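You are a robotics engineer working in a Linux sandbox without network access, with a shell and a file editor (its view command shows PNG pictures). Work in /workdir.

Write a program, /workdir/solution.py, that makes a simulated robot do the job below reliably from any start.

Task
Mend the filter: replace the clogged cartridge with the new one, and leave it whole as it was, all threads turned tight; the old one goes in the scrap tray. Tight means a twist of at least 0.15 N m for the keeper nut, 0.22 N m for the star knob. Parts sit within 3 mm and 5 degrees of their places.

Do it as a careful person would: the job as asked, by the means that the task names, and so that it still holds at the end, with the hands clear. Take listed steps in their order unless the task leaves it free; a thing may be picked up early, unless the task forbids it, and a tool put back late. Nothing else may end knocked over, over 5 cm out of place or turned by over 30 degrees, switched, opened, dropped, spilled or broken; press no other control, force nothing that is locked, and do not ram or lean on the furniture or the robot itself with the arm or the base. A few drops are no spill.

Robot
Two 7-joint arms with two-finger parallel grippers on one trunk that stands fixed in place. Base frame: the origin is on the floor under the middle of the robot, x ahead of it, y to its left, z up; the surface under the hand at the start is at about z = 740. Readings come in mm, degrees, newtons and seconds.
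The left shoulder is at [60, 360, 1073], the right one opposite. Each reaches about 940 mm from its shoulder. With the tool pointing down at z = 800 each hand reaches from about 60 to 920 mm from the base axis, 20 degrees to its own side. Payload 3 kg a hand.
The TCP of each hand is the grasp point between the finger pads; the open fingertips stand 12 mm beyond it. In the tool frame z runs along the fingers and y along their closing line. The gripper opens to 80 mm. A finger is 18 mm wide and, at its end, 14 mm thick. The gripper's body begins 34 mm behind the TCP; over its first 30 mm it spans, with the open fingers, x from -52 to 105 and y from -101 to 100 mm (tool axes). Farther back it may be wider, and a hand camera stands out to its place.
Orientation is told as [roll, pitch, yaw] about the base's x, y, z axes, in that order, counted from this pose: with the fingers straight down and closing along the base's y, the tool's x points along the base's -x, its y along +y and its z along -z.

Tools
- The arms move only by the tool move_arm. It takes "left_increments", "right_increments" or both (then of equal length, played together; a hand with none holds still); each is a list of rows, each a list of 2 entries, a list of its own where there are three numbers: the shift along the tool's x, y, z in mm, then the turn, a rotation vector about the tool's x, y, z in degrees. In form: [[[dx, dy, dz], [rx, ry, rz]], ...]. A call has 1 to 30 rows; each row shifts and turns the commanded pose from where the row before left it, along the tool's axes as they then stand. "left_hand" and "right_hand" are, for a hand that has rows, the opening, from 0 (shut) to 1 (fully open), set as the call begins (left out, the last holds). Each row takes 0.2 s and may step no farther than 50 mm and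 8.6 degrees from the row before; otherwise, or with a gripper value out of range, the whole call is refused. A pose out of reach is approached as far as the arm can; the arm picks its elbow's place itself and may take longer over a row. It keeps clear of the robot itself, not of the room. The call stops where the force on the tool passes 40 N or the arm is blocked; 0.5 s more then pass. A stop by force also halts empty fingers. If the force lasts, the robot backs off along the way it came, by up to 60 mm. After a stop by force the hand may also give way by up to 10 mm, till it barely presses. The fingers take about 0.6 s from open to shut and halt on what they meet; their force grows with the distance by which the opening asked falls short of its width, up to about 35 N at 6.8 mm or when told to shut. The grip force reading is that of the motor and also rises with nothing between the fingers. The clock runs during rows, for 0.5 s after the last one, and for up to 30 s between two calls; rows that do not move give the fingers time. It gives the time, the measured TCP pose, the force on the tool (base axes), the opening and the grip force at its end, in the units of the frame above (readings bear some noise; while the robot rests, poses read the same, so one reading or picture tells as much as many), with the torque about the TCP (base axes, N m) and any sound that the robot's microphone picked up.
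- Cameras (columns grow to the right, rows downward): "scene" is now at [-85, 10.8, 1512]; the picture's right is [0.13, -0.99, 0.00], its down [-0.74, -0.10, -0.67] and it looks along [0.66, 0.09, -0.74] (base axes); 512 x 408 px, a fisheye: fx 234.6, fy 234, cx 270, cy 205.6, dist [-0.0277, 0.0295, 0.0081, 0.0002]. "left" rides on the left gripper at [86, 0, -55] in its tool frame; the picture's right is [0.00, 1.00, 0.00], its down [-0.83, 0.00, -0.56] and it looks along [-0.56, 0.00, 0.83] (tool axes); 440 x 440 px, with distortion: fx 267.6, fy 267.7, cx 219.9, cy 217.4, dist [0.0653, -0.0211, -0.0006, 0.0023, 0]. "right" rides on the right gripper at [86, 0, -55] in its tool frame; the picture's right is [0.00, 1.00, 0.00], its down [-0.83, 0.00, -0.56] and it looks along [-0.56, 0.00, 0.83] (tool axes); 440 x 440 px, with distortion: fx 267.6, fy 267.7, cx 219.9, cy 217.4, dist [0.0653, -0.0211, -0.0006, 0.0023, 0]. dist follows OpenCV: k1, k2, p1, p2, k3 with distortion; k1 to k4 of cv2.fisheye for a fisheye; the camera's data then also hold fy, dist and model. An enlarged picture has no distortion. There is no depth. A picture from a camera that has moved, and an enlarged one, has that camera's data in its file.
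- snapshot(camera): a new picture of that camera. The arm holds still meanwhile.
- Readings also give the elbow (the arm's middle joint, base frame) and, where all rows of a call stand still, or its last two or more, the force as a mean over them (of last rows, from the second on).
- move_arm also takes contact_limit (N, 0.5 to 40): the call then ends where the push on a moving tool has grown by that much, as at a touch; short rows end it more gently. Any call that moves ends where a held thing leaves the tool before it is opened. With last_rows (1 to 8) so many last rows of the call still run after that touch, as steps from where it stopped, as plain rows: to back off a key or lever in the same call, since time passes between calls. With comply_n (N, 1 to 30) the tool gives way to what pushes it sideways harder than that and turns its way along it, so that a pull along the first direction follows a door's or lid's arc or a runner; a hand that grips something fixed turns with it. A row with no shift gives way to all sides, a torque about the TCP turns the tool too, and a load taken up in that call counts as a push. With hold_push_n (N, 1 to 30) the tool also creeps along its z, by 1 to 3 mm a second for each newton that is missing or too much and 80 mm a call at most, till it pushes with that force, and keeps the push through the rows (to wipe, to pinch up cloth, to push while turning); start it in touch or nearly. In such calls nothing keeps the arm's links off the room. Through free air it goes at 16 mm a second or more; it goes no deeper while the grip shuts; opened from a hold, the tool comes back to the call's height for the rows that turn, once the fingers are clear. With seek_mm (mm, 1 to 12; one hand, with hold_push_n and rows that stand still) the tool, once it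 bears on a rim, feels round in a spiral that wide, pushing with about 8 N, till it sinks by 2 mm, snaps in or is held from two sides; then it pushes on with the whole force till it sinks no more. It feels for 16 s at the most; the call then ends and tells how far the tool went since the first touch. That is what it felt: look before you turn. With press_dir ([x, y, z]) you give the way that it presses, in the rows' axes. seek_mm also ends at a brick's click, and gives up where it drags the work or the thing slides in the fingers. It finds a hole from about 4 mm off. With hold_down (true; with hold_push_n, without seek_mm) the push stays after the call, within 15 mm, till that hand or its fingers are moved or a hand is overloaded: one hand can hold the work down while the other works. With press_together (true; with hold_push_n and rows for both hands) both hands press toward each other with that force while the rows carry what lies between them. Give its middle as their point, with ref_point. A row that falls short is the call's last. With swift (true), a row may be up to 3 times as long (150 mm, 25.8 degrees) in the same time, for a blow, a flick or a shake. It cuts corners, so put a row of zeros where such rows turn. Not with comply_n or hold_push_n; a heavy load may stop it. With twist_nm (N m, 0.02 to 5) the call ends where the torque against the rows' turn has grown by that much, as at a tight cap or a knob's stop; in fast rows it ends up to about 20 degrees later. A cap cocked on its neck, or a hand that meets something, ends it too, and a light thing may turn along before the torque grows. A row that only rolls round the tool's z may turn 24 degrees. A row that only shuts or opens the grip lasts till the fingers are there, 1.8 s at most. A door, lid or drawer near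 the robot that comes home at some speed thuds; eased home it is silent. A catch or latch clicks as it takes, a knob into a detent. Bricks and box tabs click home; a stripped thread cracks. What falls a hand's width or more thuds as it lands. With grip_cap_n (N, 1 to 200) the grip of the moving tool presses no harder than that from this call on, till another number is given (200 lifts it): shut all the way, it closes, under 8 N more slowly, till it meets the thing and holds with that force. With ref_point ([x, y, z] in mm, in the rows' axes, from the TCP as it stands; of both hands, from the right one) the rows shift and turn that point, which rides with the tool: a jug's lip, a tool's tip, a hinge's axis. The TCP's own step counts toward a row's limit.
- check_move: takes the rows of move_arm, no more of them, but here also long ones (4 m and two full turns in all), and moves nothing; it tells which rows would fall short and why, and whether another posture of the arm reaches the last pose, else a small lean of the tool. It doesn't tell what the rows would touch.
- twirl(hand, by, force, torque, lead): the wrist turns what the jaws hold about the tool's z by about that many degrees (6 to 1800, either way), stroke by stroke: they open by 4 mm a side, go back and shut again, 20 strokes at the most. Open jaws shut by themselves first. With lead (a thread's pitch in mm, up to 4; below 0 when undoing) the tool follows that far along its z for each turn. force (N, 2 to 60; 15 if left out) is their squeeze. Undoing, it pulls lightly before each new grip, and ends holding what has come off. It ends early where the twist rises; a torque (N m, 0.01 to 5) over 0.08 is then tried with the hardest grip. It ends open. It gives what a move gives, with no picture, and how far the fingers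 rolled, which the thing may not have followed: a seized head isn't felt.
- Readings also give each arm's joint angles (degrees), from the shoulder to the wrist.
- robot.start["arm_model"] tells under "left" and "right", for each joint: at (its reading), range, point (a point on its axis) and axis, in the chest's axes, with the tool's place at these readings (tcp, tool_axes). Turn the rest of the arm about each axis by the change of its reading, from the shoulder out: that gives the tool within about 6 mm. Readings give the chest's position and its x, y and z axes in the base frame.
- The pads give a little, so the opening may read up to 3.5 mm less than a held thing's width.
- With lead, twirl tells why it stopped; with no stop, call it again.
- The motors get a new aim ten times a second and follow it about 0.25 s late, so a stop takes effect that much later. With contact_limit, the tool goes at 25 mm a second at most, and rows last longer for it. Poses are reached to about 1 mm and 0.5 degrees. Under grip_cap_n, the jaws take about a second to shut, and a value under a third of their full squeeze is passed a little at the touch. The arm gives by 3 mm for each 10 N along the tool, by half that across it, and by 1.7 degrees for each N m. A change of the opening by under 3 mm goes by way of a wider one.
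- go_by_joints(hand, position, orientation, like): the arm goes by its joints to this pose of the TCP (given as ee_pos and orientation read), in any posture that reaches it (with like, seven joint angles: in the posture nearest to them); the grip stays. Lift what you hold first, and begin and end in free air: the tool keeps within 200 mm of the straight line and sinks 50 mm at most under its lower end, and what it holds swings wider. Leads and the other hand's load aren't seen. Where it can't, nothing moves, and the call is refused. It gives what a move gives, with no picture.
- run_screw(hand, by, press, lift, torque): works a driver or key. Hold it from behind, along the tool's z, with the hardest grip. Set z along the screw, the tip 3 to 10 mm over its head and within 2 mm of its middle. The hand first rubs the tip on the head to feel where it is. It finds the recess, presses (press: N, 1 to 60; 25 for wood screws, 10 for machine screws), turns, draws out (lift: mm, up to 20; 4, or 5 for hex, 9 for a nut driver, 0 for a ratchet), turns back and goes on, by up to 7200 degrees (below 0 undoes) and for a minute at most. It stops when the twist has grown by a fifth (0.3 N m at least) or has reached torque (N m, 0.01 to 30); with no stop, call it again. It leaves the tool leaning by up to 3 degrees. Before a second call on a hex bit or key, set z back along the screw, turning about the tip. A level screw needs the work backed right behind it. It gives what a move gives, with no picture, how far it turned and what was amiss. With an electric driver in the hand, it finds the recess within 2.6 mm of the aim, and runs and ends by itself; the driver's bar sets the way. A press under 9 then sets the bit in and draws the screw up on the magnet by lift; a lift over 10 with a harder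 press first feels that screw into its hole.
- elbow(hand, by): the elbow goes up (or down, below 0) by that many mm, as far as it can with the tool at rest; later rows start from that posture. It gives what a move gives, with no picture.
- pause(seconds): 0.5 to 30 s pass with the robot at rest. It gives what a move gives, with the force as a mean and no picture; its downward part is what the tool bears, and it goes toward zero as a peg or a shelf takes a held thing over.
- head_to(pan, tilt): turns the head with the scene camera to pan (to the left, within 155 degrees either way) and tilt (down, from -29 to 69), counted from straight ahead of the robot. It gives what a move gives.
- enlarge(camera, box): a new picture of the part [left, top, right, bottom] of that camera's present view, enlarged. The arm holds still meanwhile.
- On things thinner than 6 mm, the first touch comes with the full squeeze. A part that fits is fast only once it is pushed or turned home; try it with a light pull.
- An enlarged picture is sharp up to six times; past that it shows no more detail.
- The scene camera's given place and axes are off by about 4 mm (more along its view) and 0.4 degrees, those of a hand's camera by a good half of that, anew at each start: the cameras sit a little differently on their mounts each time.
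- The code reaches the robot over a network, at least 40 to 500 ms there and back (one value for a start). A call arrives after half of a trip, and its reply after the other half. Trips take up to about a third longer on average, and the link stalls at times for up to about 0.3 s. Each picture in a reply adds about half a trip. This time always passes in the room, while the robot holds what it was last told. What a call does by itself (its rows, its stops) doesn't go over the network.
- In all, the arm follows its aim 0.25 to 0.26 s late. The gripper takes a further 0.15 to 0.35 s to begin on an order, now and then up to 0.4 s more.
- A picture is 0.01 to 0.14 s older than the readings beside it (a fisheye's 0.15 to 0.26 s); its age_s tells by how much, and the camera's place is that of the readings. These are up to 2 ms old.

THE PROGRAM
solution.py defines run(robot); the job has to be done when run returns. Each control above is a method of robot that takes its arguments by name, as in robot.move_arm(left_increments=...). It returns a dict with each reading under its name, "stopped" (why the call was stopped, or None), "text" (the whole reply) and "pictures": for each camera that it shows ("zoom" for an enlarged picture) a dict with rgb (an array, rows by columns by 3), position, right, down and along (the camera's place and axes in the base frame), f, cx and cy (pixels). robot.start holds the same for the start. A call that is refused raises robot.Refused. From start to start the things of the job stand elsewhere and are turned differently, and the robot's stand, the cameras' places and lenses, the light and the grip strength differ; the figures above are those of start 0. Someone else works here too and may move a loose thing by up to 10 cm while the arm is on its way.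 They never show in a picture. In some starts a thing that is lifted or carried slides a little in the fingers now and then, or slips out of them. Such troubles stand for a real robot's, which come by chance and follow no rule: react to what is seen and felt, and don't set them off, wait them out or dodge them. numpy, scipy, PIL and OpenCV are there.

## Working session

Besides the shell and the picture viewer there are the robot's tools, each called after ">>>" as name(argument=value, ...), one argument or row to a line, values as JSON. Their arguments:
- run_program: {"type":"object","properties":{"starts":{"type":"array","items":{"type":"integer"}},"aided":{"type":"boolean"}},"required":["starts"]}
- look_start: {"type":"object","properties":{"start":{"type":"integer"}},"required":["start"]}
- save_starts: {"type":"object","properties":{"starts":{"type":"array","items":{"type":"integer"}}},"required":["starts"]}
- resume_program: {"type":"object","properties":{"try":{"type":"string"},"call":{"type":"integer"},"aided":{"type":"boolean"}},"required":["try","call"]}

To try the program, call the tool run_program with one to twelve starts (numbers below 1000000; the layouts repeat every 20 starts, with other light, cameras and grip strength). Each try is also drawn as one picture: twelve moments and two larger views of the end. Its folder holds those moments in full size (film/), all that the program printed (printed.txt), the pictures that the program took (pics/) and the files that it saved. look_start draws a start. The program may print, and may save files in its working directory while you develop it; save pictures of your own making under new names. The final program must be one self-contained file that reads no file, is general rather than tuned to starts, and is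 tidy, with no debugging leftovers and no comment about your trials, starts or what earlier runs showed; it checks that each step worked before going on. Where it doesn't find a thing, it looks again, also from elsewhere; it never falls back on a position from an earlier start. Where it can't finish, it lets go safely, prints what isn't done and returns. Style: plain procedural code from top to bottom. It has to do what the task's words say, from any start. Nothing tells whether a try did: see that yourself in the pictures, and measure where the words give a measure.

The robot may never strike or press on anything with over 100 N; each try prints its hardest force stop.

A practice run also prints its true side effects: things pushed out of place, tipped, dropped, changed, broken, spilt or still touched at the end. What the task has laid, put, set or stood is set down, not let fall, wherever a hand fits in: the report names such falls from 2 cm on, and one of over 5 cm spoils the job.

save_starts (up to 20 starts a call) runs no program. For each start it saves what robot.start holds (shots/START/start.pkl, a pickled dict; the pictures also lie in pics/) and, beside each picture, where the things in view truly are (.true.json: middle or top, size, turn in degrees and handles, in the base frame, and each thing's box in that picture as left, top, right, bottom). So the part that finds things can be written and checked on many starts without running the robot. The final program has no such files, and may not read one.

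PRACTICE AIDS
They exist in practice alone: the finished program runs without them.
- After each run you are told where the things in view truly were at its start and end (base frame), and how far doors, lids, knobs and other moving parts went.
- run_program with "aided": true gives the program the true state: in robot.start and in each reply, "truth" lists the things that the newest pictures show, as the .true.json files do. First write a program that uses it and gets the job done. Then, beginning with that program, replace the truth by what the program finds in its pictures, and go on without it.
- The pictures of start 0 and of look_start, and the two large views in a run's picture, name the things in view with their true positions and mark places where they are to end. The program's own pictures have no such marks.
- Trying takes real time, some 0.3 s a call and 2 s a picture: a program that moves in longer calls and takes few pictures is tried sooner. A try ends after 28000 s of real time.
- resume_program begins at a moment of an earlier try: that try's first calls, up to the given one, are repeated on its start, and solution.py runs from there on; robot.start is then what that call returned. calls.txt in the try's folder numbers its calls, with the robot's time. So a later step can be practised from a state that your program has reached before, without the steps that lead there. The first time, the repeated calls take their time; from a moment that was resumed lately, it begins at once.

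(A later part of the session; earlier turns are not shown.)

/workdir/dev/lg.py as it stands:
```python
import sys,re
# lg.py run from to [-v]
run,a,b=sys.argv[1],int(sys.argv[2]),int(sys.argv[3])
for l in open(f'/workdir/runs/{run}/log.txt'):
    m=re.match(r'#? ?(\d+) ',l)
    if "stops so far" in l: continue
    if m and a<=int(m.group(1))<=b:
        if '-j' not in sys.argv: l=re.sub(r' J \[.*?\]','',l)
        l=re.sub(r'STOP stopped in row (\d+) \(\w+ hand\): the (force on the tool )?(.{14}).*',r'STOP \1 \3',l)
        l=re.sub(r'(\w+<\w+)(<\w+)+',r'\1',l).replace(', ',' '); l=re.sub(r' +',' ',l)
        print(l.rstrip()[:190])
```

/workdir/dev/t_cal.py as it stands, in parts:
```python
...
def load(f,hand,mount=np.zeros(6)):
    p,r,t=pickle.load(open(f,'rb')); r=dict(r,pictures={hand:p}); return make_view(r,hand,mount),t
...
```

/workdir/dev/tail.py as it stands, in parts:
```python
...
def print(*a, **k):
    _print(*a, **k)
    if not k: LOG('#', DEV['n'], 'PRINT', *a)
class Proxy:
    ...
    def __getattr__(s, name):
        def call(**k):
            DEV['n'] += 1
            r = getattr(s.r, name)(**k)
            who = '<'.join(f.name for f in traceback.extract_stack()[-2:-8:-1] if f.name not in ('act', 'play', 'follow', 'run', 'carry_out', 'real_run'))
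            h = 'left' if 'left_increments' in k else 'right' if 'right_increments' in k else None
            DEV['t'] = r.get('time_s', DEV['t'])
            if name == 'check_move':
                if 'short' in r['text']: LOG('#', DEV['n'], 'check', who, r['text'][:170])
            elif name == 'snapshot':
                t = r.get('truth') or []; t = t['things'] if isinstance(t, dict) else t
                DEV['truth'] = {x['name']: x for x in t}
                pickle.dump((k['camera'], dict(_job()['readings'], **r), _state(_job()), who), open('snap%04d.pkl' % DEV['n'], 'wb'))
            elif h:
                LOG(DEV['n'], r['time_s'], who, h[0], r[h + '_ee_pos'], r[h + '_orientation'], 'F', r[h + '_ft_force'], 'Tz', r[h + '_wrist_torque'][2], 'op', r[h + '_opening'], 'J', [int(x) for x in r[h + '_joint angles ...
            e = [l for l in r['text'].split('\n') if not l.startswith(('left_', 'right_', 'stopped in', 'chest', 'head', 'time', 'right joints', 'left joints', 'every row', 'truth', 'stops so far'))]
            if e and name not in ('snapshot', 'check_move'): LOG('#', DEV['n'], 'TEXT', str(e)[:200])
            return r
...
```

```bash
cd /workdir && for r in runs/01[67]*; do grep -h "close_on<pick_up<fetch.* r .*, 6[789]\.[0-9], " $r/log.txt | sed "s#^\([0-9]*\) [0-9.]* [^ ]* r#${r:5} \1#; s/ F .* J/ J/"; done; python3 dev/lg.py 017_start1 345 540 -j | grep "STOP\|PRINT\|TEXT" | cut -c1-200; grep -n "passed\|40 N" runs/017_start1/log.txt runs/017_start1/calls.txt | head
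```

```text
016_start0 293 [519.0, -260.0, 783.5] [0.1, 68.0, -96.6] J [-21, 34, 13, 132, 78, 62, 16] 
016_start0 337 [521.1, -260.4, 780.9] [1.0, 68.1, -96.0] J [-17, 34, 10, 131, 80, 64, 15] 
016_start19 283 [380.1, 200.8, 780.3] [-0.2, 67.8, -97.2] J [27, 45, 27, 114, 141, 37, -1] 
016_start3 310 [521.0, -262.5, 780.9] [-0.1, 68.1, -97.6] J [-18, 34, 9, 131, 80, 64, 16] 
016_start5 309 [510.4, 216.6, 781.4] [-0.3, 68.3, -57.7] J [32, 62, 10, 77, 71, 64, 45] 
016_start7 286 [495.6, -157.0, 780.5] [0.0, 68.4, -97.1] J [-9, 33, 15, 135, 94, 58, 11] 
016_start8 290 [419.4, -183.5, 781.8] [0.9, 68.2, -95.9] J [-7, 27, 9, 147, 96, 63, 4] 
017_start1 432 [419.6, 383.3, 783.2] [0.0, 67.1, -129.5] J [102, 99, -67, 50, 162, 0, 100] 
017_start1 517 [417.8, 379.5, 782.1] [0.4, 67.8, -104.5] J [95, 75, -44, 73, 161, 34, 57] 
017_start10 302 [597.9, 239.7, 781.9] [0.0, 68.1, -113.1] J [3, 99, 73, 83, 7, -22, 82] 
017_start11 305 [590.3, 262.7, 780.4] [-0.4, 68.0, -105.1] J [35, 65, 18, 70, 117, 24, 30] 
017_start12 319 [440.6, -37.8, 781.7] [0.0, 68.2, -97.3] J [2, 33, 22, 137, 114, 52, 4] 
017_start13 271 [559.1, 68.3, 780.4] [-0.3, 67.8, -97.4] J [13, 46, 19, 109, 109, 43, 20] 
017_start14 295 [484.3, 120.6, 781.0] [-0.3, 68.1, -97.3] J [10, 47, 31, 113, 120, 36, 7] 
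017_start15 275 [704.5, 145.8, 786.3] [0.0, 67.8, -120.7] J [22, 66, 22, 69, 125, 19, 22] 
017_start2 296 [418.9, -140.1, 780.3] [-0.5, 68.0, -97.5] J [-4, 28, 14, 146, 102, 60, 4] 
017_start3 297 [517.8, -260.2, 780.3] [-0.2, 67.8, -97.1] J [-16, 34, 9, 132, 80, 64, 16] 
017_start4 298 [438.1, 81.7, 780.9] [-1.1, 68.0, -97.7] J [17, 39, 22, 125, 126, 46, 6] 
017_start5 296 [510.8, 214.5, 781.3] [-1.3, 67.8, -58.2] J [55, 64, -23, 76, 97, 82, 44] 
017_start6 300 [624.5, 235.7, 782.6] [0.3, 68.1, -120.4] J [35, 65, 15, 67, 147, 19, 10] STOP stopped in row 2 (right hand): the arm was blocked (forearm on something outside); the com
017_start6 312 [624.8, 234.7, 782.1] [0.2, 68.0, -120.7] J [35, 65, 15, 67, 148, 19, 11] STOP stopped in row 2 (right hand): the arm was blocked; the commanded pose is now the measured
017_start6 322 [624.5, 234.4, 782.6] [0.2, 68.0, -121.2] J [35, 65, 14, 67, 149, 19, 10] 
351 859.2 set_down<park l [419.0 380.5 776.2] [-0.2 0.0 0.3] F [0.1 0.8 -0.2] Tz -0.03 op 50.2 J [1 14 -2 160 9 5 -10] STOP 14 changed by as
384 911.7 set_down<park l [421.9 382.0 775.9] [0.2 -0.5 -0.3] F [0.3 0.9 0.3] Tz -0.01 op 50.6 J [2 14 -3 160 9 4 -10] STOP 13 changed by as
# 401 TEXT ['right hand out of reach approached as far as the arm can: row 1 (row 1: joint 2 5 at its end (1 is at the shoulder); short by 3.0 mm and 2.0 degrees)']
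# 401 PRINT Setback: the right arm did not get through: out of reach.
# 416 TEXT ['right hand out of reach approached as far as the arm can: row 1 (row 1: joint 2 5 at its end (1 is at the shoulder); short by 4.0 mm and 2.0 degrees)']
# 416 PRINT Setback: the right arm did not get through: out of reach.
# 435 PRINT Setback: the right arm has no way to [600. 51. 981.].
440 992.4 set_down<park r [421.9 382.1 783.1] [-0.4 67.1 -109.6] F [0.6 -0.3 0.8] Tz 0.01 op 50.8 J [92 73 -39 69 163 26 52] STOP 13 changed by as
469 1034.0 set_down<park l [417.1 379.2 776.1] [0.2 -0.1 0.1] F [0.4 0.1 1.3] Tz 0.01 op 50.8 J [4 14 -4 161 11 4 -10] STOP 14 changed by as
500 1083.4 set_down<park l [418.8 380.1 776.6] [0.1 -0.2 0.2] F [-0.1 1.0 0.0] Tz -0.01 op 51.1 J [4 14 -4 160 12 4 -11] STOP 14 changed by as
531 1140.7 slide<slip_on r [685.9 50.6 812.3] [-0.5 67.9 -97.4] F [0.5 -1.4 0.1] Tz 0.01 op 50.7 J [63 68 -51 92 133 81 53] STOP 12 changed by as
535 1148.3 feel_level<put_on r [685.2 50.1 832.9] [-0.5 67.9 -97.8] F [-0.4 0.3 0.3] Tz 0.01 op 17.1 J [63 65 -51 94 131 80 54] STOP 5 changed by as
runs/017_start1/log.txt:85:105 246.1 set_down<park<take_off l [520.6, 180.6, 756.0] [-0.1, 0.4, 43.8] F [-0.2, 0.0, 0.7] Tz -0.01 op 33.2 J [24, 28, -2, 135, 6, 15, 60] STOP stopped in row 14 (left hand): the force on the tool passed its limit at 40 N (the reading
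```

```bash
cd /workdir && python3 dev/lg.py 017_start1 100 108 | cut -c1-200; grep -c "passed its limit" runs/01[1-7]*/log.txt | grep -v ":0"; grep -h "passed its limit" runs/01[1-7]*/log.txt | cut -c1-220; sed -n 103,108p runs/017_start1/calls.txt | cut -c1-400; cat runs/017_start1/printed.txt | tail -5
```

```text
100 237.6 slide<lift_off l [685.7 48.8 952.2] [-0.1 -0.1 43.6] F [-1.1 -0.8 -1.0] Tz 0.01 op 33.2
# 100 slide 0 [ 0.51 -1.73 -1. ]
102 241.5 travel<take_up l [519.2 179.6 801.6] [0.1 0.2 43.5] F [0.0 -0.1 0.8] Tz 0.04 op 33.2
# 104 hand star knob 0.00/0.00 [-0.9 -0.4 0.9] t0 | 0.00/0.69 [-0.6 -0.5 0.9] t0 TRUE ([520.0 180.0 794.0] 1)
105 246.1 set_down<park l [520.6 180.6 756.0] [-0.1 0.4 43.8] F [-0.2 0.0 0.7] Tz -0.01 op 33.2 STOP 14 passed its lim
106 247.8 let_go<set_down l [520.6 180.7 756.0] [-0.1 0.4 43.8] F [0.4 0.3 0.7] Tz -0.01 op 52.9
107 250.3 set_down<park l [520.3 180.7 805.1] [-0.1 0.4 43.8] F [-0.6 0.1 -0.1] Tz 0.04 op 52.9
# 108 loose star knob 0.65/0.65 [ 0.5 -0.1 0.5] t0 | 0.41/0.41 [-6.4 -5.8 9. ] t90 TRUE ([525.0 178.0 748.0] 0)
# 108 step take_off sealing collar t 250.3
runs/016_start0/log.txt:6
runs/016_start19/log.txt:2
runs/016_start8/log.txt:4
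runs/017_start1/log.txt:1
runs/017_start12/log.txt:2
123 241.4 close_on<pull_off<take_off l [684.9, -1.2, 895.6] [0.1, 0.2, -29.7] F [-0.5, 1.4, 1.7] Tz -0.03 op 31.6 J [23, 42, 8, 82, -6, 55, 3] STOP stopped in row 1 (left hand): the force on the tool passed its limit at 
# 123 PRINT Setback: the left arm did not get through: stopped in row 1 (left hand): the force on the tool passed its limit at 40 N (the readings are from after the stop); the commanded pose is now the measured one.
132 253.0 close_on<pull_off<take_off l [685.0, -0.5, 895.5] [0.2, 0.0, -29.6] F [0.6, 0.4, 0.7] Tz 0.03 op 50.1 J [23, 41, 8, 83, -6, 55, 4] STOP stopped in row 1 (left hand): the force on the tool passed its limit at 40
# 132 PRINT Setback: the left arm did not get through: stopped in row 1 (left hand): the force on the tool passed its limit at 40 N (the readings are from after the stop); the commanded pose is now the measured one.
141 264.9 close_on<pull_off<take_off l [684.4, -1.6, 895.1] [0.0, -0.1, -29.8] F [0.2, 0.1, -0.4] Tz -0.03 op 47.5 J [23, 41, 8, 83, -6, 55, 3] STOP stopped in row 1 (left hand): the force on the tool passed its limit at
# 141 PRINT Setback: the left arm did not get through: stopped in row 1 (left hand): the force on the tool passed its limit at 40 N (the readings are from after the stop); the commanded pose is now the measured one.
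543 1259.4 close_on<pick_up<fetch<put_on l [439.0, -99.1, 866.2] [-0.2, -0.5, -50.1] F [0.1, 0.4, 0.2] Tz 0.03 op 36.9 J [-64, -65, 104, 112, 71, 68, -40] STOP stopped in row 1 (left hand): the force on the tool passed i
# 543 PRINT Setback: the left arm did not get through: stopped in row 1 (left hand): the force on the tool passed its limit at 40 N (the readings are from after the stop); the commanded pose is now the measured one.
117 263.3 set_down<park<take_off l [400.6, 180.6, 752.6] [0.0, 0.3, -28.1] F [-0.6, -0.6, -0.5] Tz -0.02 op 24.9 J [22, 21, 2, 154, -12, 4, 9] STOP stopped in row 14 (left hand): the force on the tool passed its limit at
932 2663.9 close_on<pick_up<fetch<put_on l [540.4, 342.1, 867.4] [0.2, -0.2, -2.3] F [0.6, -0.4, 2.0] Tz 0.0 op 32.8 J [12, 9, -10, 141, 3, 28, -2] STOP stopped in row 1 (left hand): the force on the tool passed its limi
# 932 PRINT Setback: the left arm did not get through: stopped in row 1 (left hand): the force on the tool passed its limit at 40 N (the readings are from after the stop); the commanded pose is now the measured one.
1039 2826.2 set_down<park<free_hand l [394.3, 182.8, 752.5] [0.0, 0.0, -28.7] F [0.0, -0.2, 0.3] Tz -0.01 op 24.3 J [24, 20, 1, 156, -8, 2, 5] STOP stopped in row 14 (left hand): the force on the tool passed its limit at
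105 246.1 set_down<park<take_off l [520.6, 180.6, 756.0] [-0.1, 0.4, 43.8] F [-0.2, 0.0, 0.7] Tz -0.01 op 33.2 J [24, 28, -2, 135, 6, 15, 60] STOP stopped in row 14 (left hand): the force on the tool passed its limit at 
104 213.9 stroke<unscrew<pull_off<take_off l [684.3, -1.2, 929.9] [-0.1, -0.1, -120.6] F [0.9, -1.5, 0.1] Tz -0.09 op 32.0 J [12, 41, 23, 82, -17, 60, -81] STOP stopped in row 8 (left hand): the force on the tool passed 
# 104 PRINT Setback: the left arm did not get through: stopped in row 8 (left hand): the force on the tool passed its limit at 40 N (the readings are from after the stop); the commanded pose is now the measured one.
103 241.9 s check_move
104 242.3 s snapshot
105 246.1 s move_arm
106 247.8 s move_arm
107 250.3 s move_arm
108 250.7 s snapshot
Setback: the right arm did not get through: out of reach.
Setback: the right arm has no way to [600.  51. 981.].
The keeper nut is tight: 0.31 N m.
The star knob is tight: 0.39 N m.
The filter is whole and tight, with the new cartridge; the clogged one is in the tray.
```

```bash
cd /workdir && python3 dev/lg.py 017_start12 92 118 | cut -c1-160; for r in runs/017*; do echo $r $(grep -h "undo star" $r/log.txt | awk '{printf "%.1f ",$6}') "|" $(grep -h "undo keeper" $r/log.txt | awk '{printf "%.1f ",$6}' | rev | cut -c1-40 | rev); done
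```

```text
92 179.8 stroke<unscrew l [684.8 1.0 925.9] [-0.1 -0.1 -160.0] F [-0.3 -0.6 0.2] Tz 0.01 op 46.7
93 184.2 stroke<unscrew l [685.2 0.3 926.6] [-0.2 0.0 40.1] F [4.1 -2.7 -6.0] Tz -0.01 op 33.0
# 93 undo star knob 0.005555555555601055
94 188.8 stroke<unscrew l [684.4 0.3 926.6] [0.1 0.3 -159.9] F [-0.7 -0.8 0.2] Tz 0.02 op 46.8
95 189.8 settle<unscrew l [685.9 1.7 928.0] [-0.1 -0.2 -159.9] F [0.0 -0.2 -0.5] Tz -0.05 op 46.8
96 190.8 settle<unscrew l [684.6 1.5 927.0] [-0.1 -0.2 -159.9] F [0.5 0.6 -0.1] Tz -0.01 op 46.8
97 195.2 stroke<unscrew l [684.8 0.3 927.7] [-0.3 -0.1 40.4] F [5.8 -6.4 -6.9] Tz -0.03 op 32.2
# 97 undo star knob 0.005555555555601055
98 199.8 stroke<unscrew l [684.9 0.2 928.2] [0.2 0.0 -159.8] F [0.3 -0.1 0.4] Tz 0.01 op 47.3
99 200.8 settle<unscrew l [685.1 1.7 928.2] [-0.3 0.1 -159.8] F [-0.4 -1.2 0.5] Tz 0.0 op 47.3
100 205.3 stroke<unscrew l [684.6 0.9 931.7] [-0.1 0.1 40.2] F [1.3 -4.4 -0.8] Tz 0.01 op 33.1
# 100 undo star knob 2.8055555555555554
101 206.3 unscrew<pull_off l [685.2 0.8 934.0] [0.0 0.1 40.2] F [-1.3 -2.5 -1.3] Tz -0.01 op 33.1
102 210.5 stroke<unscrew l [684.5 1.4 932.1] [-0.3 0.0 -160.0] F [-1.4 0.0 -0.8] Tz -0.02 op 46.8
103 211.5 settle<unscrew l [684.9 1.4 929.2] [0.2 -0.2 -159.9] F [-0.1 -0.4 -0.2] Tz -0.02 op 46.8
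104 213.9 stroke<unscrew l [684.3 -1.2 929.9] [-0.1 -0.1 -120.6] F [0.9 -1.5 0.1] Tz -0.09 op 32.0 STOP 8 passed its lim
# 104 PRINT Setback: the left arm did not get through: stopped in row 8 (left hand): the force on the tool passed its limit at 40 N (the readings are from after
105 215.3 let_go<free_hand l [684.3 -1.2 929.9] [-0.1 -0.1 -120.6] F [0.1 0.1 0.6] Tz 0.0 op 45.8
108 219.0 travel<go l [685.2 -1.0 944.8] [-0.1 -0.1 -120.5] F [0.0 0.4 0.6] Tz -0.02 op 45.8
109 222.5 travel<go l [683.0 1.9 951.5] [0.0 0.2 -29.9] F [0.9 0.6 0.8] Tz -0.01 op 54.8
110 223.5 settle<reach_round l [685.9 0.6 953.2] [0.0 0.2 -29.9] F [0.3 -1.1 0.1] Tz 0.0 op 54.8
111 226.3 reach_round<pull_off l [684.7 0.7 920.9] [0.3 -0.2 -30.0] F [-0.9 0.6 -0.1] Tz 0.03 op 54.8
112 231.1 settle<unscrew l [684.6 0.9 921.1] [0.1 -0.1 -159.7] F [0.8 0.4 0.4] Tz 0.01 op 54.8
113 235.5 stroke<unscrew l [684.4 -0.3 924.7] [-0.2 0.2 40.1] F [0.1 -0.2 0.2] Tz 0.02 op 33.4
# 113 undo star knob 2.905555555555578
114 236.5 unscrew<pull_off l [684.1 -0.2 928.8] [-0.1 0.2 40.1] F [0.0 -0.4 -0.3] Tz 0.02 op 33.4
115 237.4 close_on<pull_off l [684.1 -0.2 928.7] [-0.1 0.2 40.1] F [-0.1 -0.7 0.1] Tz 0.02 op 33.4
# 116 hand star knob 0.00/0.00 [ 0.2 0. -6.9] t0 | 0.00/0.70 [ 9.2 8.3 -5.9] t0 TRUE ([685.0 0.0 929.0] 0)
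117 240.1 slide<lift_off l [684.9 2.1 953.7] [-0.2 0.2 40.1] F [-0.3 -0.2 -0.3] Tz 0.01 op 33.4
# 117 slide 0 [1.24 1.78 0.75]
runs/017_start1 0.0 0.0 0.4 0.4 0.0 0.2 0.3 0.0 -0.1 0.0 4.0 |
runs/017_start10 0.1 0.1 -0.1 0.0 0.0 0.1 0.1 0.2 0.0 0.0 2.7 |
runs/017_start11 0.8 0.2 -0.1 0.2 0.4 -0.2 0.0 0.3 0.1 0.0 2.7 |
runs/017_start12 0.2 -0.4 -0.1 -0.3 0.1 0.0 -0.2 0.1 0.0 0.0 2.8 2.9 |
runs/017_start13 -0.3 0.9 0.0 -0.2 0.2 -0.5 0.7 0.0 0.3 0.0 2.2 |
runs/017_start14 0.2 -0.2 -0.2 -0.2 -0.1 0.2 -0.3 -0.2 0.0 0.2 3.8 |
runs/017_start15 0.3 0.1 0.3 0.2 -0.1 -0.2 0.1 0.3 0.2 0.0 3.0 |
runs/017_start2 0.3 0.3 0.2 -0.2 0.1 -0.1 0.1 0.1 0.1 -0.4 2.2 |
runs/017_start3 0.1 -0.1 -0.2 -0.1 -0.2 0.1 0.3 -0.1 0.2 0.0 2.1 |
runs/017_start4 0.1 0.0 -0.2 -0.6 0.0 0.0 0.1 -0.1 0.0 -0.2 3.3 |
runs/017_start5 0.1 0.0 0.1 0.0 0.0 0.0 0.1 -0.1 0.1 0.1 3.1 |
runs/017_start6 0.0 0.2 -0.1 0.1 -0.1 -0.1 -0.1 0.2 0.1 -0.4 1.6 |bash: rev: command not found
bash: rev: command not found
bash: rev: command not found
bash: rev: command not found
bash: rev: command not found
bash: rev: command not found
bash: rev: command not found
bash: rev: command not found
bash: rev: command not found
bash: rev: command not found
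bash: rev: command not found
bash: rev: command not found
bash: rev: command not found
bash: rev: command not found
bash: rev: command not found
bash: rev: command not found
bash: rev: command not found
bash: rev: command not found
bash: rev: command not found
bash: rev: command not found
bash: rev: command not found
bash: rev: command not found
bash: rev: command not found
bash: rev: command not found
```

```bash
cd /workdir && cat > /tmp/u.py <<'E'
import re,glob,numpy as np
for nm in ('star','keeper'):
    eng=[];fr=[]
    for f in sorted(glob.glob('/workdir/runs/01[67]*/log.txt')):
        L=open(f).read().split('\n'); seq=[]
        for i,l in enumerate(L):
            if ' undo '+nm in l:
                p=[x for x in L[i-3:i] if x[0]!='#'][-1]
                fz=eval(re.search(r' F (\[.*?\])',p).group(1))[2]; z=eval(re.search(r'(\[.*?\])',p).group(1))[2]
                n=L[i+1]; sec=None
                if n[0]!='#' and n.split()[2].startswith('unscrew'): sec=(round(eval(re.search(r'(\[.*?\])',n).group(1))[2]-z,1),eval(re.search(r' F (\[.*?\])',n).group(1))[2])
                seq.append((round(float(l.split()[-1]),1),fz,sec))
        if seq: print(nm,f[14:-8],len(seq),seq[-2:],[s for s in seq[:-2] if s[2]]); eng+=[s[:2] for s in seq[:-1]]
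    print(np.percentile(np.array(eng),[0,5,50,95,100],axis=0).T)
E
python3 /tmp/u.py; grep -h " level " runs/017*/log.txt | awk '{printf "%s %s %s %.1f\n",$4,$5,$6,$7}' | sort | awk '{k=$1" "$2" "$3; a[k]=a[k]" "$4} END{for(k in a) print k, a[k]}'; grep " slide [1-9]" runs/017*/log.txt | cut -c6-80
```

```text
star 016_start0 11 [(0.0, -1.8, None), (2.8, -0.9, (5.6, -0.1))] []
star 016_start19 11 [(0.0, -2.6, None), (3.1, -0.4, (3.7, 0.8))] []
star 016_start3 11 [(0.4, -6.4, None), (3.0, -1.2, (3.8, -0.1))] []
star 016_start5 12 [(3.3, -0.3, (2.2, -0.7)), (2.6, -1.0, (5.2, 0.8))] []
star 016_start7 11 [(0.4, -5.5, None), (2.6, -1.2, (4.5, -0.5))] []
star 016_start8 11 [(-0.3, -1.6, None), (3.3, -0.5, (3.7, -0.8))] []
star 017_start1 11 [(0.0, -5.2, None), (4.0, -0.1, (4.1, 0.3))] []
star 017_start10 11 [(0.0, -5.6, None), (2.7, -1.1, (3.8, 0.6))] []
star 017_start11 11 [(0.0, -4.9, None), (2.7, -1.1, (4.0, -0.2))] []
star 017_start12 12 [(2.8, -0.8, (2.3, -1.3)), (2.9, 0.2, (4.1, -0.3))] []
star 017_start13 11 [(0.0, -4.3, None), (2.2, -0.5, (4.4, -0.9))] []
star 017_start14 11 [(0.2, -5.8, None), (3.8, 0.0, (3.5, -0.3))] []
star 017_start15 11 [(0.0, -3.8, None), (3.0, -0.9, (5.4, -0.1))] []
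star 017_start2 11 [(-0.4, -4.9, None), (2.2, -0.5, (4.1, -0.1))] []
star 017_start3 11 [(0.0, -5.5, None), (2.1, -1.4, (5.2, 0.1))] []
star 017_start4 11 [(-0.2, -5.4, None), (3.3, -0.6, (3.9, -0.2))] []
star 017_start5 11 [(0.1, -5.8, None), (3.1, -1.0, (4.1, -0.3))] []
star 017_start6 11 [(-0.4, -1.0, None), (1.6, -0.6, (4.4, 0.2))] []
[[-1.1   -0.3    0.     0.4    3.3  ]
 [-9.2   -7.395 -5.    -2.015 -0.3  ]]
keeper 016_start0 25 [(0.2, -7.4, None), (2.6, -0.8, (3.6, -0.9))] []
keeper 016_start19 25 [(0.0, -8.5, None), (3.1, -0.9, (3.9, -0.5))] []
keeper 016_start3 25 [(-0.5, -6.1, None), (2.6, 0.3, (4.8, -0.9))] []
keeper 016_start5 28 [(0.1, -6.6, None), (2.7, -1.8, (5.0, -0.1))] []
keeper 016_start7 34 [(0.1, -7.9, None), (2.8, 0.4, (4.2, -0.8))] []
keeper 016_start8 75 [(-0.1, -6.7, None), (3.2, 0.0, (4.3, 0.4))] [(3.4, 0.0, (3.6, -0.2)), (2.5, 0.5, (4.4, 0.8))]
keeper 017_start1 28 [(-0.0, -7.2, None), (1.7, 0.5, (4.7, -0.6))] []
keeper 017_start10 25 [(-0.1, -7.2, None), (2.9, 0.0, (4.8, -0.4))] []
keeper 017_start11 40 [(0.2, -5.5, None), (3.9, 0.0, (4.8, 0.9))] []
keeper 017_start12 25 [(-0.1, -6.9, None), (2.5, -2.1, (2.8, -1.4))] []
keeper 017_start13 29 [(-0.0, -5.2, None), (2.7, -0.1, (3.7, 0.3))] [(1.4, -3.9, (0.0, -9.6))]
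keeper 017_start14 28 [(0.2, -2.3, None), (2.3, -0.7, (4.9, -0.5))] []
keeper 017_start15 25 [(0.2, -5.4, None), (3.3, 0.2, (3.3, 0.9))] [(1.3, -3.2, (0.0, -11.5))]
keeper 017_start2 28 [(-0.0, -4.9, None), (2.9, 0.1, (4.8, -0.5))] []
keeper 017_start3 25 [(0.1, -7.2, None), (2.5, 0.1, (4.7, 0.0))] []
keeper 017_start4 29 [(0.1, -1.3, None), (3.2, 0.2, (4.0, -0.4))] []
keeper 017_start5 27 [(0.1, -5.3, None), (1.7, -0.2, (5.0, 0.0))] []
keeper 017_start6 25 [(-0.6, -3.8, None), (3.3, 0.7, (3.8, -0.5))] []
[[ -1.4    -0.4    -0.      0.4     3.4  ]
 [-10.8    -8.565  -5.7    -2.835   0.5  ]]
new cartridge True  -0.1 -0.3 -0.4 -0.5 -0.6 -0.8 -0.8 -1.0 0.2 0.3 0.3 0.6
star knob True  -0.2 -0.3 -0.9 0.1 0.1 0.1 0.2 0.2 0.5 0.5 0.5 0.9 6.4 7.4 7.4 7.6 7.7 7.8 7.8 7.8 7.9 8.1 8.1 8.2
keeper nut True  -0.1 -0.2 -0.3 -0.4 -0.4 -0.5 -0.6 -1.0 0.0 0.4 0.4 0.4 8.2 8.2 8.4 8.5 8.8 8.8 8.9 9.1 9.2 9.3 9.4 9.5
carbon block True  -0.2 -0.4 -0.4 -0.6 -0.6 -0.7 -0.9 0.1 0.2 0.3 0.5 0.8
sealing collar True  -0.1 -0.2 -0.8 0.1 0.2 0.2 0.2 0.3 0.4 0.6 0.7 0.8
filter bowl True  -0.2 -0.2 -0.9 0.0 0.1 0.2 0.3 0.3 0.3 0.7 0.7 0.7
017_start1/log.txt:# 782 slide 1 [0.81 0.43 4.6 ]
017_start1/log.txt:# 786 slide 2 [ 0.5  -1.17 -1.81]
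017_start10/log.txt:# 374 slide 1 [-0.06 -0.94 -1.55]
017_start10/log.txt:# 527 slide 1 [ 0.97 -0.81 18.57]
017_start10/log.txt:# 532 slide 2 [ 1.75 -1.12 -1.31]
017_start10/log.txt:# 563 slide 1 [-0.67 -0.85 -1.24]
017_start11/log.txt:# 534 slide 1 [0.57 0.2  6.94]
017_start11/log.txt:# 538 slide 2 [ 0.51 -0.96  6.84]
017_start11/log.txt:# 543 slide 3 [-0.24  0.63 10.74]
017_start11/log.txt:# 545 slide 4 [ 0.66  0.53 -0.06]
017_start11/log.txt:# 571 slide 1 [ 0.44  0.11 -0.39]
017_start11/log.txt:# 598 slide 1 [ 0.54 -0.    5.69]
017_start11/log.txt:# 602 slide 2 [ 1.88 -1.    5.41]
017_start11/log.txt:# 604 slide 3 [-1.96  0.1   5.59]
017_start11/log.txt:# 606 slide 4 [0.13 0.78 5.7 ]
017_start11/log.txt:# 609 slide 5 [-0.52 -1.44  5.51]
017_start11/log.txt:# 612 slide 6 [ 2.84 -0.36 -0.7 ]
017_start12/log.txt:# 568 slide 1 [-0.28 -0.28  5.63]
017_start12/log.txt:# 570 slide 2 [0.13 0.23 5.84]
017_start12/log.txt:# 572 slide 3 [-0.17  0.33  5.54]
017_start12/log.txt:# 575 slide 4 [0.83 1.63 5.74]
017_start12/log.txt:# 579 slide 5 [-0.37 -1.17  5.84]
017_start12/log.txt:# 583 slide 6 [ 1.03 -0.47  5.54]
017_start12/log.txt:# 587 slide 7 [-1.57  0.23  5.04]
017_start12/log.txt:# 592 slide 8 [0.07 1.95 5.63]
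017_start12/log.txt:# 595 slide 9 [ 0.46 -1.71  5.63]
017_start12/log.txt:# 598 slide 10 [ 2.36 -1.41  5.63]
017_start12/log.txt:# 603 slide 11 [-2.22  0.51 -0.67]
017_start13/log.txt:# 497 slide 1 [ 0.21  0.95 -0.72]
017_start14/log.txt:# 313 slide 1 [ 1.22 -0.11 -0.79]
017_start14/log.txt:# 346 slide 1 [ 0.87  0.18 -0.22]
017_start14/log.txt:# 379 slide 1 [ 0.08 -0.35 -2.86]
017_start15/log.txt:# 496 slide 1 [ 0.76 -1.06 18.65]
017_start15/log.txt:# 501 slide 2 [ 1.1  -0.97 -0.96]
017_start15/log.txt:# 527 slide 1 [-0.07  0.21  5.38]
017_start15/log.txt:# 530 slide 2 [ 1.81 -1.38  5.19]
017_start15/log.txt:# 533 slide 3 [-1.17  0.31  3.38]
017_start15/log.txt:# 537 slide 4 [0.53 0.41 5.28]
017_start15/log.txt:# 539 slide 5 [-0.79 -0.57  4.98]
017_start15/log.txt:# 543 slide 6 [0.63 0.31 5.38]
017_start15/log.txt:# 545 slide 7 [-1.19 -0.37  4.28]
017_start15/log.txt:# 547 slide 8 [-0.19  0.83  5.18]
017_start15/log.txt:# 550 slide 9 [ 0.81 -1.47  5.48]
017_start15/log.txt:# 553 slide 10 [ 1.31 -1.67  5.18]
017_start15/log.txt:# 556 slide 11 [-2.39  1.82  5.39]
017_start15/log.txt:# 558 slide 12 [1.13 1.81 5.38]
017_start15/log.txt:# 560 slide 13 [-0.37 -2.29  5.28]
017_start15/log.txt:# 562 slide 14 [2.7  0.5  5.18]
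017_start15/log.txt:# 564 slide 15 [-1.67 -0.09 -1.32]
017_start2/log.txt:# 367 slide 1 [-0.19 -0.93 -1.75]
017_start2/log.txt:# 525 slide 1 [ 0.61 -0.24 -0.58]
017_start2/log.txt:# 552 slide 1 [ 0.6  -0.16  5.72]
017_start2/log.txt:# 557 slide 2 [ 2.13 -1.37 -0.68]
017_start3/log.txt:# 341 slide 1 [ 0.73 -0.56 -0.57]
017_start4/log.txt:# 508 slide 1 [ 0.5  -0.72 11.57]
017_start4/log.txt:# 511 slide 2 [ 0.96 -0.82  8.66]
017_start4/log.txt:# 516 slide 3 [-1.51  0.33 12.67]
017_start4/log.txt:# 521 slide 4 [-0.44  0.21 15.34]
017_start4/log.txt:# 523 slide 5 [-0.42 -0.8  13.95]
017_start4/log.txt:# 528 slide 6 [-0.17 -0.21 16.74]
017_start4/log.txt:# 531 slide 7 [-1.49 -0.79 -2.13]
017_start5/log.txt:# 368 slide 1 [-0.05 -0.46 -0.69]
017_start5/log.txt:# 563 slide 1 [ 0.25 -1.2   5.65]
017_start5/log.txt:# 565 slide 2 [1.39 0.12 5.96]
017_start5/log.txt:# 568 slide 3 [-1.16  0.07 -0.75]
017_start6/log.txt:# 546 slide 1 [ 0.18 -0.14  5.85]
017_start6/log.txt:# 551 slide 2 [ 1.74 -0.54 -0.74]
017_start6/log.txt:# 581 slide 1 [ 0.78  0.26 -0.6 ]
```

```bash
cd /workdir; git status 2>/dev/null | head -1; grep " step " runs/017_start15/log.txt | tail -4; python3 dev/lg.py 017_start15 514 572 | cut -c1-150
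```

```text
# 322 step put_on keeper nut t 757.0
# 444 step put_on filter bowl t 1109.4
# 473 step put_on sealing collar t 1157.7
# 507 step put_on star knob t 1201.0
# 514 hand star knob 0.00/0.00 [ 0.1 -0.1 0.5] t0 | 0.00/0.71 [-1.3 1.5 0.4] t0 TRUE ([520.0 141.0 748.0] 0)
515 1211.4 pick_up<fetch l [520.4 141.3 780.7] [0.0 0.4 -25.7] F [0.0 -0.5 0.1] Tz -0.01 op 33.1
# 515 TEXT ['hardest press of base trunk or arm so far: 44 N']
517 1214.6 travel<go l [602.2 0.2 952.3] [0.1 0.3 -29.8] F [0.4 0.8 -0.7] Tz 0.0 op 33.1
# 517 TEXT ['hardest press of base trunk or arm so far: 44 N']
# 518 hand star knob 0.00/0.00 [-2. 0.9 0.1] t0 | 0.00/0.74 [-1.2 1.5 0.1] t0 TRUE ([602.0 0.0 946.0] 0)
# 518 hold star knob [ 1.46 -0.84 -0.41 0. 0.4 0. ]
520 1217.1 travel<go l [686.7 0.9 952.4] [0.1 0.4 -29.8] F [-0.4 -0.4 -0.2] Tz 0.01 op 33.1
# 520 TEXT ['hardest press of base trunk or arm so far: 44 N']
521 1218.2 settle<slip_on l [687.0 -0.5 943.1] [0.1 0.3 -29.8] F [0.1 0.4 0.1] Tz 0.01 op 33.1
# 521 TEXT ['hardest press of base trunk or arm so far: 44 N']
522 1219.2 settle<slip_on l [687.9 0.6 942.0] [0.0 0.3 -29.8] F [-1.2 0.5 -0.4] Tz -0.01 op 33.1
# 522 TEXT ['hardest press of base trunk or arm so far: 44 N']
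523 1220.3 settle<slip_on l [687.0 -0.6 942.9] [-0.2 0.8 -30.3] F [-0.1 0.2 -0.8] Tz 0.02 op 33.1
# 523 TEXT ['hardest press of base trunk or arm so far: 44 N']
524 1222.2 slide<slip_on l [687.3 0.3 934.7] [0.0 0.3 -30.3] F [0.8 -0.7 -0.2] Tz -0.02 op 33.1 STOP 6 changed by as
# 524 TEXT ['hardest press of base trunk or arm so far: 44 N']
# 524 slide 0 [0.26 0.19 5.99]
# 525 hand star knob 0.00/0.00 [-1.5 0.8 0.5] t0 | 0.00/0.68 [-1.1 1.7 -0.1] t0 TRUE ([687.0 0.0 928.0] 0)
526 1223.6 slide<slip_on l [687.1 0.1 938.1] [0.0 0.3 -30.3] F [-0.4 0.6 -0.7] Tz 0.0 op 33.1
# 526 TEXT ['hardest press of base trunk or arm so far: 44 N']
527 1225.0 slide<slip_on l [687.0 0.3 934.7] [0.0 0.3 -30.3] F [-0.4 -0.3 0.0] Tz -0.04 op 33.1 STOP 3 changed by as
# 527 TEXT ['hardest press of base trunk or arm so far: 44 N']
# 527 slide 1 [-0.07 0.21 5.38]
528 1226.1 slide<slip_on l [687.4 -1.0 936.8] [0.0 0.3 -30.3] F [0.2 -0.1 0.7] Tz 0.0 op 33.1
# 528 TEXT ['hardest press of base trunk or arm so far: 44 N']
529 1227.2 settle<slide l [688.5 -0.9 937.9] [0.0 0.3 -30.3] F [-0.1 -1.1 -0.7] Tz 0.0 op 33.1
# 529 TEXT ['hardest press of base trunk or arm so far: 44 N']
530 1228.7 slide<slip_on l [689.0 -1.3 934.5] [-0.2 0.7 -30.3] F [-0.3 -0.4 0.0] Tz -0.01 op 33.1 STOP 4 changed by as
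# 530 TEXT ['hardest press of base trunk or arm so far: 44 N']
# 530 slide 2 [ 1.81 -1.38 5.19]
531 1230.4 slide<slip_on l [685.2 1.1 937.6] [0.0 0.3 -30.3] F [0.1 -0.6 -0.3] Tz 0.02 op 33.1
# 531 TEXT ['hardest press of base trunk or arm so far: 44 N']
532 1231.5 settle<slide l [686.0 0.9 937.2] [0.0 0.3 -30.3] F [0.1 -0.2 -0.9] Tz 0.0 op 33.1
# 532 TEXT ['hardest press of base trunk or arm so far: 44 N']
533 1233.0 slide<slip_on l [685.9 0.4 932.7] [0.0 0.3 -30.3] F [-2.6 -0.6 0.2] Tz 0.0 op 33.1 STOP 4 changed by as
# 533 TEXT ['hardest press of base trunk or arm so far: 44 N']
# 533 slide 3 [-1.17 0.31 3.38]
534 1234.2 slide<slip_on l [688.1 1.4 937.2] [0.1 0.3 -30.3] F [0.1 -0.9 -0.3] Tz 0.02 op 33.1
# 534 TEXT ['hardest press of base trunk or arm so far: 44 N']
535 1235.3 settle<slide l [688.3 1.4 935.0] [-0.2 0.8 -30.3] F [0.2 0.0 -0.1] Tz 0.01 op 33.1
# 535 TEXT ['hardest press of base trunk or arm so far: 44 N']
536 1236.4 settle<slide l [687.4 0.6 935.3] [0.0 0.4 -30.3] F [0.4 0.0 -0.7] Tz 0.01 op 33.1
# 536 TEXT ['hardest press of base trunk or arm so far: 44 N']
537 1237.9 slide<slip_on l [687.6 0.5 934.6] [0.0 0.3 -30.3] F [-0.1 0.3 0.1] Tz -0.06 op 33.1 STOP 4 changed by as
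# 537 TEXT ['hardest press of base trunk or arm so far: 44 N']
# 537 slide 4 [0.53 0.41 5.28]
538 1238.9 slide<slip_on l [686.4 -0.8 937.7] [0.0 0.3 -30.3] F [-0.1 0.7 0.2] Tz -0.01 op 33.1
# 538 TEXT ['hardest press of base trunk or arm so far: 44 N']
539 1240.5 slide<slip_on l [686.3 -0.5 934.3] [0.0 0.4 -30.3] F [0.5 0.2 0.5] Tz 0.01 op 33.1 STOP 4 changed by as
# 539 TEXT ['hardest press of base trunk or arm so far: 44 N']
# 539 slide 5 [-0.79 -0.57 4.98]
540 1241.6 slide<slip_on l [687.2 0.3 936.2] [0.0 0.3 -30.3] F [-1.3 0.1 -0.2] Tz -0.01 op 33.1
# 540 TEXT ['hardest press of base trunk or arm so far: 44 N']
541 1242.7 settle<slide l [689.4 0.5 938.3] [0.0 0.3 -30.3] F [0.3 0.8 -0.7] Tz -0.01 op 33.1
# 541 TEXT ['hardest press of base trunk or arm so far: 44 N']
542 1243.7 settle<slide l [688.5 0.5 936.9] [0.0 0.3 -30.3] F [0.4 0.6 -0.7] Tz -0.01 op 33.1
# 542 TEXT ['hardest press of base trunk or arm so far: 44 N']
543 1245.1 slide<slip_on l [687.7 0.4 934.7] [0.0 0.3 -30.3] F [0.0 0.3 -0.3] Tz 0.0 op 33.1 STOP 3 changed by as
# 543 TEXT ['hardest press of base trunk or arm so far: 44 N']
# 543 slide 6 [0.63 0.31 5.38]
544 1246.2 slide<slip_on l [685.9 -0.3 937.9] [0.2 1.0 -30.3] F [0.8 -0.6 -1.4] Tz -0.01 op 33.1
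# 544 TEXT ['hardest press of base trunk or arm so far: 44 N']
545 1247.7 slide<slip_on l [685.9 -0.3 933.6] [0.0 0.4 -30.3] F [-0.7 0.8 -1.8] Tz 0.02 op 33.1 STOP 4 changed by as
# 545 TEXT ['hardest press of base trunk or arm so far: 44 N']
# 545 slide 7 [-1.19 -0.37 4.28]
546 1248.8 slide<slip_on l [686.7 1.1 936.1] [0.0 0.3 -30.3] F [-0.3 0.6 -1.1] Tz -0.03 op 33.1
# 546 TEXT ['hardest press of base trunk or arm so far: 44 N']
547 1250.3 slide<slip_on l [686.9 0.9 934.5] [0.0 0.4 -30.3] F [-0.6 0.3 0.5] Tz -0.01 op 33.1 STOP 4 changed by as
# 547 TEXT ['hardest press of base trunk or arm so far: 44 N']
# 547 slide 8 [-0.19 0.83 5.18]
548 1251.3 slide<slip_on l [687.1 -0.5 937.0] [0.0 0.3 -30.3] F [-0.4 -0.6 -0.8] Tz 0.01 op 33.1
# 548 TEXT ['hardest press of base trunk or arm so far: 44 N']
549 1252.4 settle<slide l [687.0 -1.5 937.9] [0.0 0.4 -30.3] F [0.3 -0.2 -0.5] Tz 0.03 op 33.1
# 549 TEXT ['hardest press of base trunk or arm so far: 44 N']
550 1253.9 slide<slip_on l [687.9 -1.4 934.8] [0.0 0.4 -30.3] F [-0.3 0.1 0.2] Tz -0.01 op 33.1 STOP 4 changed by as
# 550 TEXT ['hardest press of base trunk or arm so far: 44 N']
# 550 slide 9 [ 0.81 -1.47 5.48]
551 1255.0 slide<slip_on l [689.6 -0.5 937.0] [0.0 0.3 -30.3] F [-1.6 0.1 0.1] Tz 0.02 op 33.1
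# 551 TEXT ['hardest press of base trunk or arm so far: 44 N']
552 1256.1 settle<slide l [689.5 -1.7 938.1] [0.0 0.3 -30.3] F [0.0 0.6 0.1] Tz 0.01 op 33.1
# 552 TEXT ['hardest press of base trunk or arm so far: 44 N']
553 1257.7 slide<slip_on l [688.4 -1.6 934.5] [0.0 0.4 -30.3] F [0.1 -0.6 0.4] Tz 0.02 op 33.1 STOP 4 changed by as
# 553 TEXT ['hardest press of base trunk or arm so far: 44 N']
# 553 slide 10 [ 1.31 -1.67 5.18]
554 1259.3 slide<slip_on l [685.8 1.1 937.7] [0.0 0.3 -30.3] F [-0.2 0.4 0.1] Tz -0.01 op 33.1
# 554 TEXT ['hardest press of base trunk or arm so far: 44 N']
555 1260.4 settle<slide l [684.7 1.8 937.6] [-0.2 0.8 -30.3] F [0.8 -0.4 0.1] Tz -0.01 op 33.1
# 555 TEXT ['hardest press of base trunk or arm so far: 44 N']
556 1261.9 slide<slip_on l [684.8 1.9 934.7] [-0.2 0.7 -30.3] F [0.2 -0.8 0.3] Tz -0.02 op 33.1 STOP 4 changed by as
# 556 TEXT ['hardest press of base trunk or arm so far: 44 N']
# 556 slide 11 [-2.39 1.82 5.39]
557 1263.6 slide<slip_on l [688.2 2.3 937.5] [0.5 0.5 -30.3] F [-0.7 0.4 0.3] Tz -0.02 op 33.1
# 557 TEXT ['hardest press of base trunk or arm so far: 44 N']
558 1265.1 slide<slip_on l [688.2 1.9 934.7] [0.0 0.3 -30.3] F [-0.5 -0.6 0.0] Tz -0.02 op 33.1 STOP 4 changed by as
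# 558 TEXT ['hardest press of base trunk or arm so far: 44 N']
# 558 slide 12 [1.13 1.81 5.38]
559 1266.8 slide<slip_on l [685.3 -2.3 937.8] [0.0 0.2 -30.3] F [0.1 0.2 -1.3] Tz 0.0 op 33.1
# 559 TEXT ['hardest press of base trunk or arm so far: 44 N']
560 1268.3 slide<slip_on l [686.7 -2.2 934.6] [0.0 0.3 -30.3] F [0.3 -0.3 1.4] Tz 0.01 op 33.1 STOP 4 changed by as
# 560 TEXT ['hardest press of base trunk or arm so far: 44 N']
# 560 slide 13 [-0.37 -2.29 5.28]
561 1270.0 slide<slip_on l [688.8 0.8 937.2] [0.0 0.2 -30.3] F [0.2 0.4 -0.8] Tz 0.01 op 33.1
# 561 TEXT ['hardest press of base trunk or arm so far: 44 N']
562 1271.5 slide<slip_on l [689.8 0.6 934.5] [-0.1 0.4 -30.3] F [0.3 -0.8 -0.1] Tz -0.03 op 33.1 STOP 4 changed by as
# 562 TEXT ['hardest press of base trunk or arm so far: 44 N']
# 562 slide 14 [2.7 0.5 5.18]
563 1273.2 slide<slip_on l [684.7 -0.1 937.6] [0.3 0.6 -30.3] F [0.4 0.3 -0.9] Tz 0.01 op 33.1
# 563 TEXT ['hardest press of base trunk or arm so far: 44 N']
564 1275.0 slide<slip_on l [685.4 0.0 928.0] [0.0 0.3 -30.3] F [-0.5 0.0 0.6] Tz -0.02 op 33.1 STOP 5 changed by as
# 564 TEXT ['hardest press of base trunk or arm so far: 44 N']
# 564 slide 15 [-1.67 -0.09 -1.32]
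565 1276.4 slip_on<put_on l [684.3 0.0 928.3] [0.0 0.3 -30.3] F [0.1 0.6 -0.2] Tz 0.01 op 53.2
# 565 TEXT ['hardest press of base trunk or arm so far: 44 N']
566 1278.1 feel_level<put_on l [685.4 -0.0 950.0] [0.0 0.3 -30.3] F [-0.3 -0.5 0.6] Tz 0.0 op 53.2
# 566 TEXT ['hardest press of base trunk or arm so far: 44 N']
567 1279.4 feel_level<put_on l [685.4 -0.1 950.0] [0.0 0.3 -30.3] F [-1.5 0.5 -0.1] Tz -0.03 op 17.1
# 567 TEXT ['hardest press of base trunk or arm so far: 44 N']
568 1281.1 feel_level<put_on l [685.9 1.0 941.7] [0.0 0.3 -30.3] F [0.1 -0.4 0.5] Tz -0.02 op 17.1 STOP 5 changed by as
# 568 TEXT ['hardest press of base trunk or arm so far: 44 N']
# 568 level star knob True 7.587150050552395
569 1282.2 feel_level<put_on l [685.4 0.8 950.4] [-0.2 -0.4 -30.3] F [1.3 0.3 -0.8] Tz 0.02 op 17.1
# 569 TEXT ['hardest press of base trunk or arm so far: 44 N']
570 1283.8 let_go<feel_level l [685.4 0.8 950.6] [-0.2 -0.4 -30.3] F [-0.4 0.2 -0.1] Tz -0.04 op 55.0
# 570 TEXT ['hardest press of base trunk or arm so far: 44 N']
572 1285.1 travel<go l [685.6 1.2 961.5] [0.2 -0.2 -29.8] F [-0.2 0.5 -0.2] Tz -0.02 op 55.0
# 572 TEXT ['hardest press of base trunk or arm so far: 44 N']
```

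```bash
cd /workdir && cat dev/t_slides.py; cat > /tmp/s.py <<'E'
import re,glob,numpy as np,pickle
np.set_printoptions(precision=1,suppress=True,linewidth=200)
for f in sorted(glob.glob('/workdir/runs/01[67]*/log.txt')):
    js=sorted(glob.glob(f[:-7]+'job*.pkl')); j=pickle.load(open(js[-1],'rb'))
    true=np.r_[np.round((j['rod'][0]-35)/50)*50+35,np.round(j['rod'][1]/50)*50,740]
    step=None; d={}
    for l in open(f):
        m=re.match(r'# \d+ step (\w+) (\w+ ?\w*)',l)
        if m: step=m.group(2) if m.group(1)=='put_on' else None
        m=re.match(r'# \d+ slide (\d+) \[(.*)\]',l)
        if m and step: d.setdefault(step.split()[-1],[]).append(round(float(m.group(2).split()[2])))
    print(f[14:-8],j['rod']-true,'bL',np.array(j.get('bias',{}).get('left',0)),{k:(v[:-1] if len(v)<6 else (v[0],len(v)-1)) for k,v in d.items() if len(v)>1})
E
python3 /tmp/s.py
```

```text
exec(open('/workdir/dev/env.py').read())
for run in sys.argv[1:]:
    prev=None
    for s in snaps(run):
        h=s['st']['held']
        if not h or h['name'] not in s['truth'] or s['cam']!=h['hand']: continue
        t=s['truth'][h['name']]; p=np.array(s['r'][h['hand']+'_ee_pos']); o=s['r'][h['hand']+'_orientation']
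        d=np.array(t['centre'])-p; d=np.array([d@heading(o[2]),d@heading(o[2]+90),d[2]])
        if 'close_on' in s['who']: prev=d
        elif prev is not None:
            if np.linalg.norm(d-prev)>1.6 or t['tilt']>1: print(run,s['n'],h['name'],s['who'][18:40],'d',d-prev,'tilt',t['tilt'],'pitch',o[1])
            prev=d
016_start0 [-0.2 -0.4 -0. ] bL [ 0.1  0.6 -0.5] {'collar': [21, 20]}Traceback (most recent call last):
  File "/tmp/s.py", line 4, in <module>
    js=sorted(glob.glob(f[:-7]+'job*.pkl')); j=pickle.load(open(js[-1],'rb'))
                                                                ~~^^^^
IndexError: list index out of range
```

```bash
cd /workdir && sed -i 's/^    js=sorted(glob.glob(f\[:-7\]+.job\*.pkl.)); j=/    js=sorted(glob.glob(f[:-7]+"job*.pkl"))\n    if not js: continue\n    j=/; s/,.bL.,np.array(j.get(.bias.,{}).get(.left.,0)),/,{k:v for k,v in j.get("sighting",{}).items() if k in (166,157)},/' /tmp/s.py && python3 /tmp/s.py | sed 's/array//g'; sed -i "s/if \"stops so far\" in l: continue/if \"stops so far\" in l or \"TEXT ['hardest\" in l: continue/" dev/lg.py; sed -i "s/'truth', 'stops so far'))/'truth', 'stops so far', 'hardest press'))/" dev/tail.py; grep " slide 0" runs/017_start4/log.txt | tail -3;  grep " slide 0" runs/017_start14/log.txt | tail -7
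cat > solution.py <<'E'
def run(robot):
    S=[[0,0,0],[0,0,0]]
    print(robot.start['time_s'],robot.start['left_ee_pos'])
    r=robot.move_arm(left_increments=[S]*5,hold_push_n=6,seek_mm=4)
    print([l for l in r['text'].split('\n') if not l.startswith(('right','chest','head'))])
E
```

```text
016_start0 [-0.2 -0.4 -0. ] {} {'collar': [21, 20]}
016_start19 [-0.2  0.5 -0.4] {} {'bowl': (41, 5), 'collar': (21, 9)}
016_start3 [-0.3 -0.3 -0.4] {} {}
016_start5 [0.4 0.  0.2] {} {'cartridge': [58]}
016_start7 [ 0.   0.5 -0.6] {} {'cartridge': [75], 'collar': (20, 17), 'knob': [6]}
016_start8 [0.3 0.  0.3] {} {'nut': (6, 38), 'collar': (21, 24)}
017_start1 [0.2 0.6 0.5] {166: ([-0.9,  0. , -0.1]), 157: ([-0.6,  0. , -0. ])} {'knob': [6, 5]}
017_start10 [ 0.2  0.6 -0. ] {166: ([-2. ,  0. , -0.2]), 157: ([-1.2,  0. , -0.1])} {'nut': [53], 'collar': [20, 19], 'knob': [4]}
017_start11 [-1.  -0.1  0.2] {166: ([1.5, 0. , 0.1]), 157: ([-1. , -0. , -0.1])} {'bowl': [7, 7, 7, 11], 'collar': [21], 'knob': (6, 6)}
017_start12 [-0.2  0.5  0.3] {166: ([-2.,  0., -1.]), 157: ([-1.2,  0. , -0.1])} {'knob': (6, 11)}
017_start13 [ 0.1 -0.4 -0.3] {166: ([-0.5, -0. , -0. ]), 157: ([-0.6, -0. , -0. ])} {'knob': [6]}
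017_start14 [-0.3  0.6 -0.3] {166: ([-1. ,  0. , -0.1]), 157: ([-0.2, -0. , -0. ])} {'cartridge': [19], 'block': [49], 'nut': [5]}
017_start15 [0.2 0.6 0.5] {166: ([-2. ,  0. , -0.2]), 157: ([0.2, 0. , 0. ])} {'collar': [20, 19], 'knob': (6, 15)}
017_start2 [-0.3  0.4 -0.3] {166: ([1.5, 0. , 0.1]), 157: ([-0.7, -0. , -0. ])} {'nut': [4], 'collar': [9], 'knob': [6, 6]}
017_start3 [-0.2 -0.2 -0.2] {166: ([-0.1,  0. , -0. ]), 157: ([-0.3, -0. , -0. ])} {'block': [36]}
017_start4 [ 0.3  0.7 -0. ] {166: ([-0.7, -0. , -0. ]), 157: ([-0.1,  0. , -0. ])} {'collar': (8, 7)}
017_start5 [0.5 0.  1. ] {166: ([-2. ,  0. , -0.1]), 157: ([-0.8,  0. , -0. ])} {'nut': [5], 'knob': [6, 6, 6]}
017_start6 [ 0.  -0.4  0.5] {166: ([-0.3, -0. , -0. ]), 157: ([-1., -0., -0.])} {'collar': [11, 6], 'knob': [6]}
# 479 slide 0 [ 0.68 -0.34  0.01]
# 502 slide 0 [ 0.93 -0.82  8.14]
# 554 slide 0 [-0.16 -0.73 -0.88]
# 277 slide 0 [-1.28  0.62 -0.5 ]
# 309 slide 0 [-0.44 -0.06 19.4 ]
# 339 slide 0 [ 0.07  1.23 49.08]
# 374 slide 0 [ 0.25 -0.28  5.21]
# 515 slide 0 [-0.4  -1.19 -0.3 ]
# 539 slide 0 [-0.31  0.12 -0.83]
# 563 slide 0 [-0.79 -0.13 -1.09]
```

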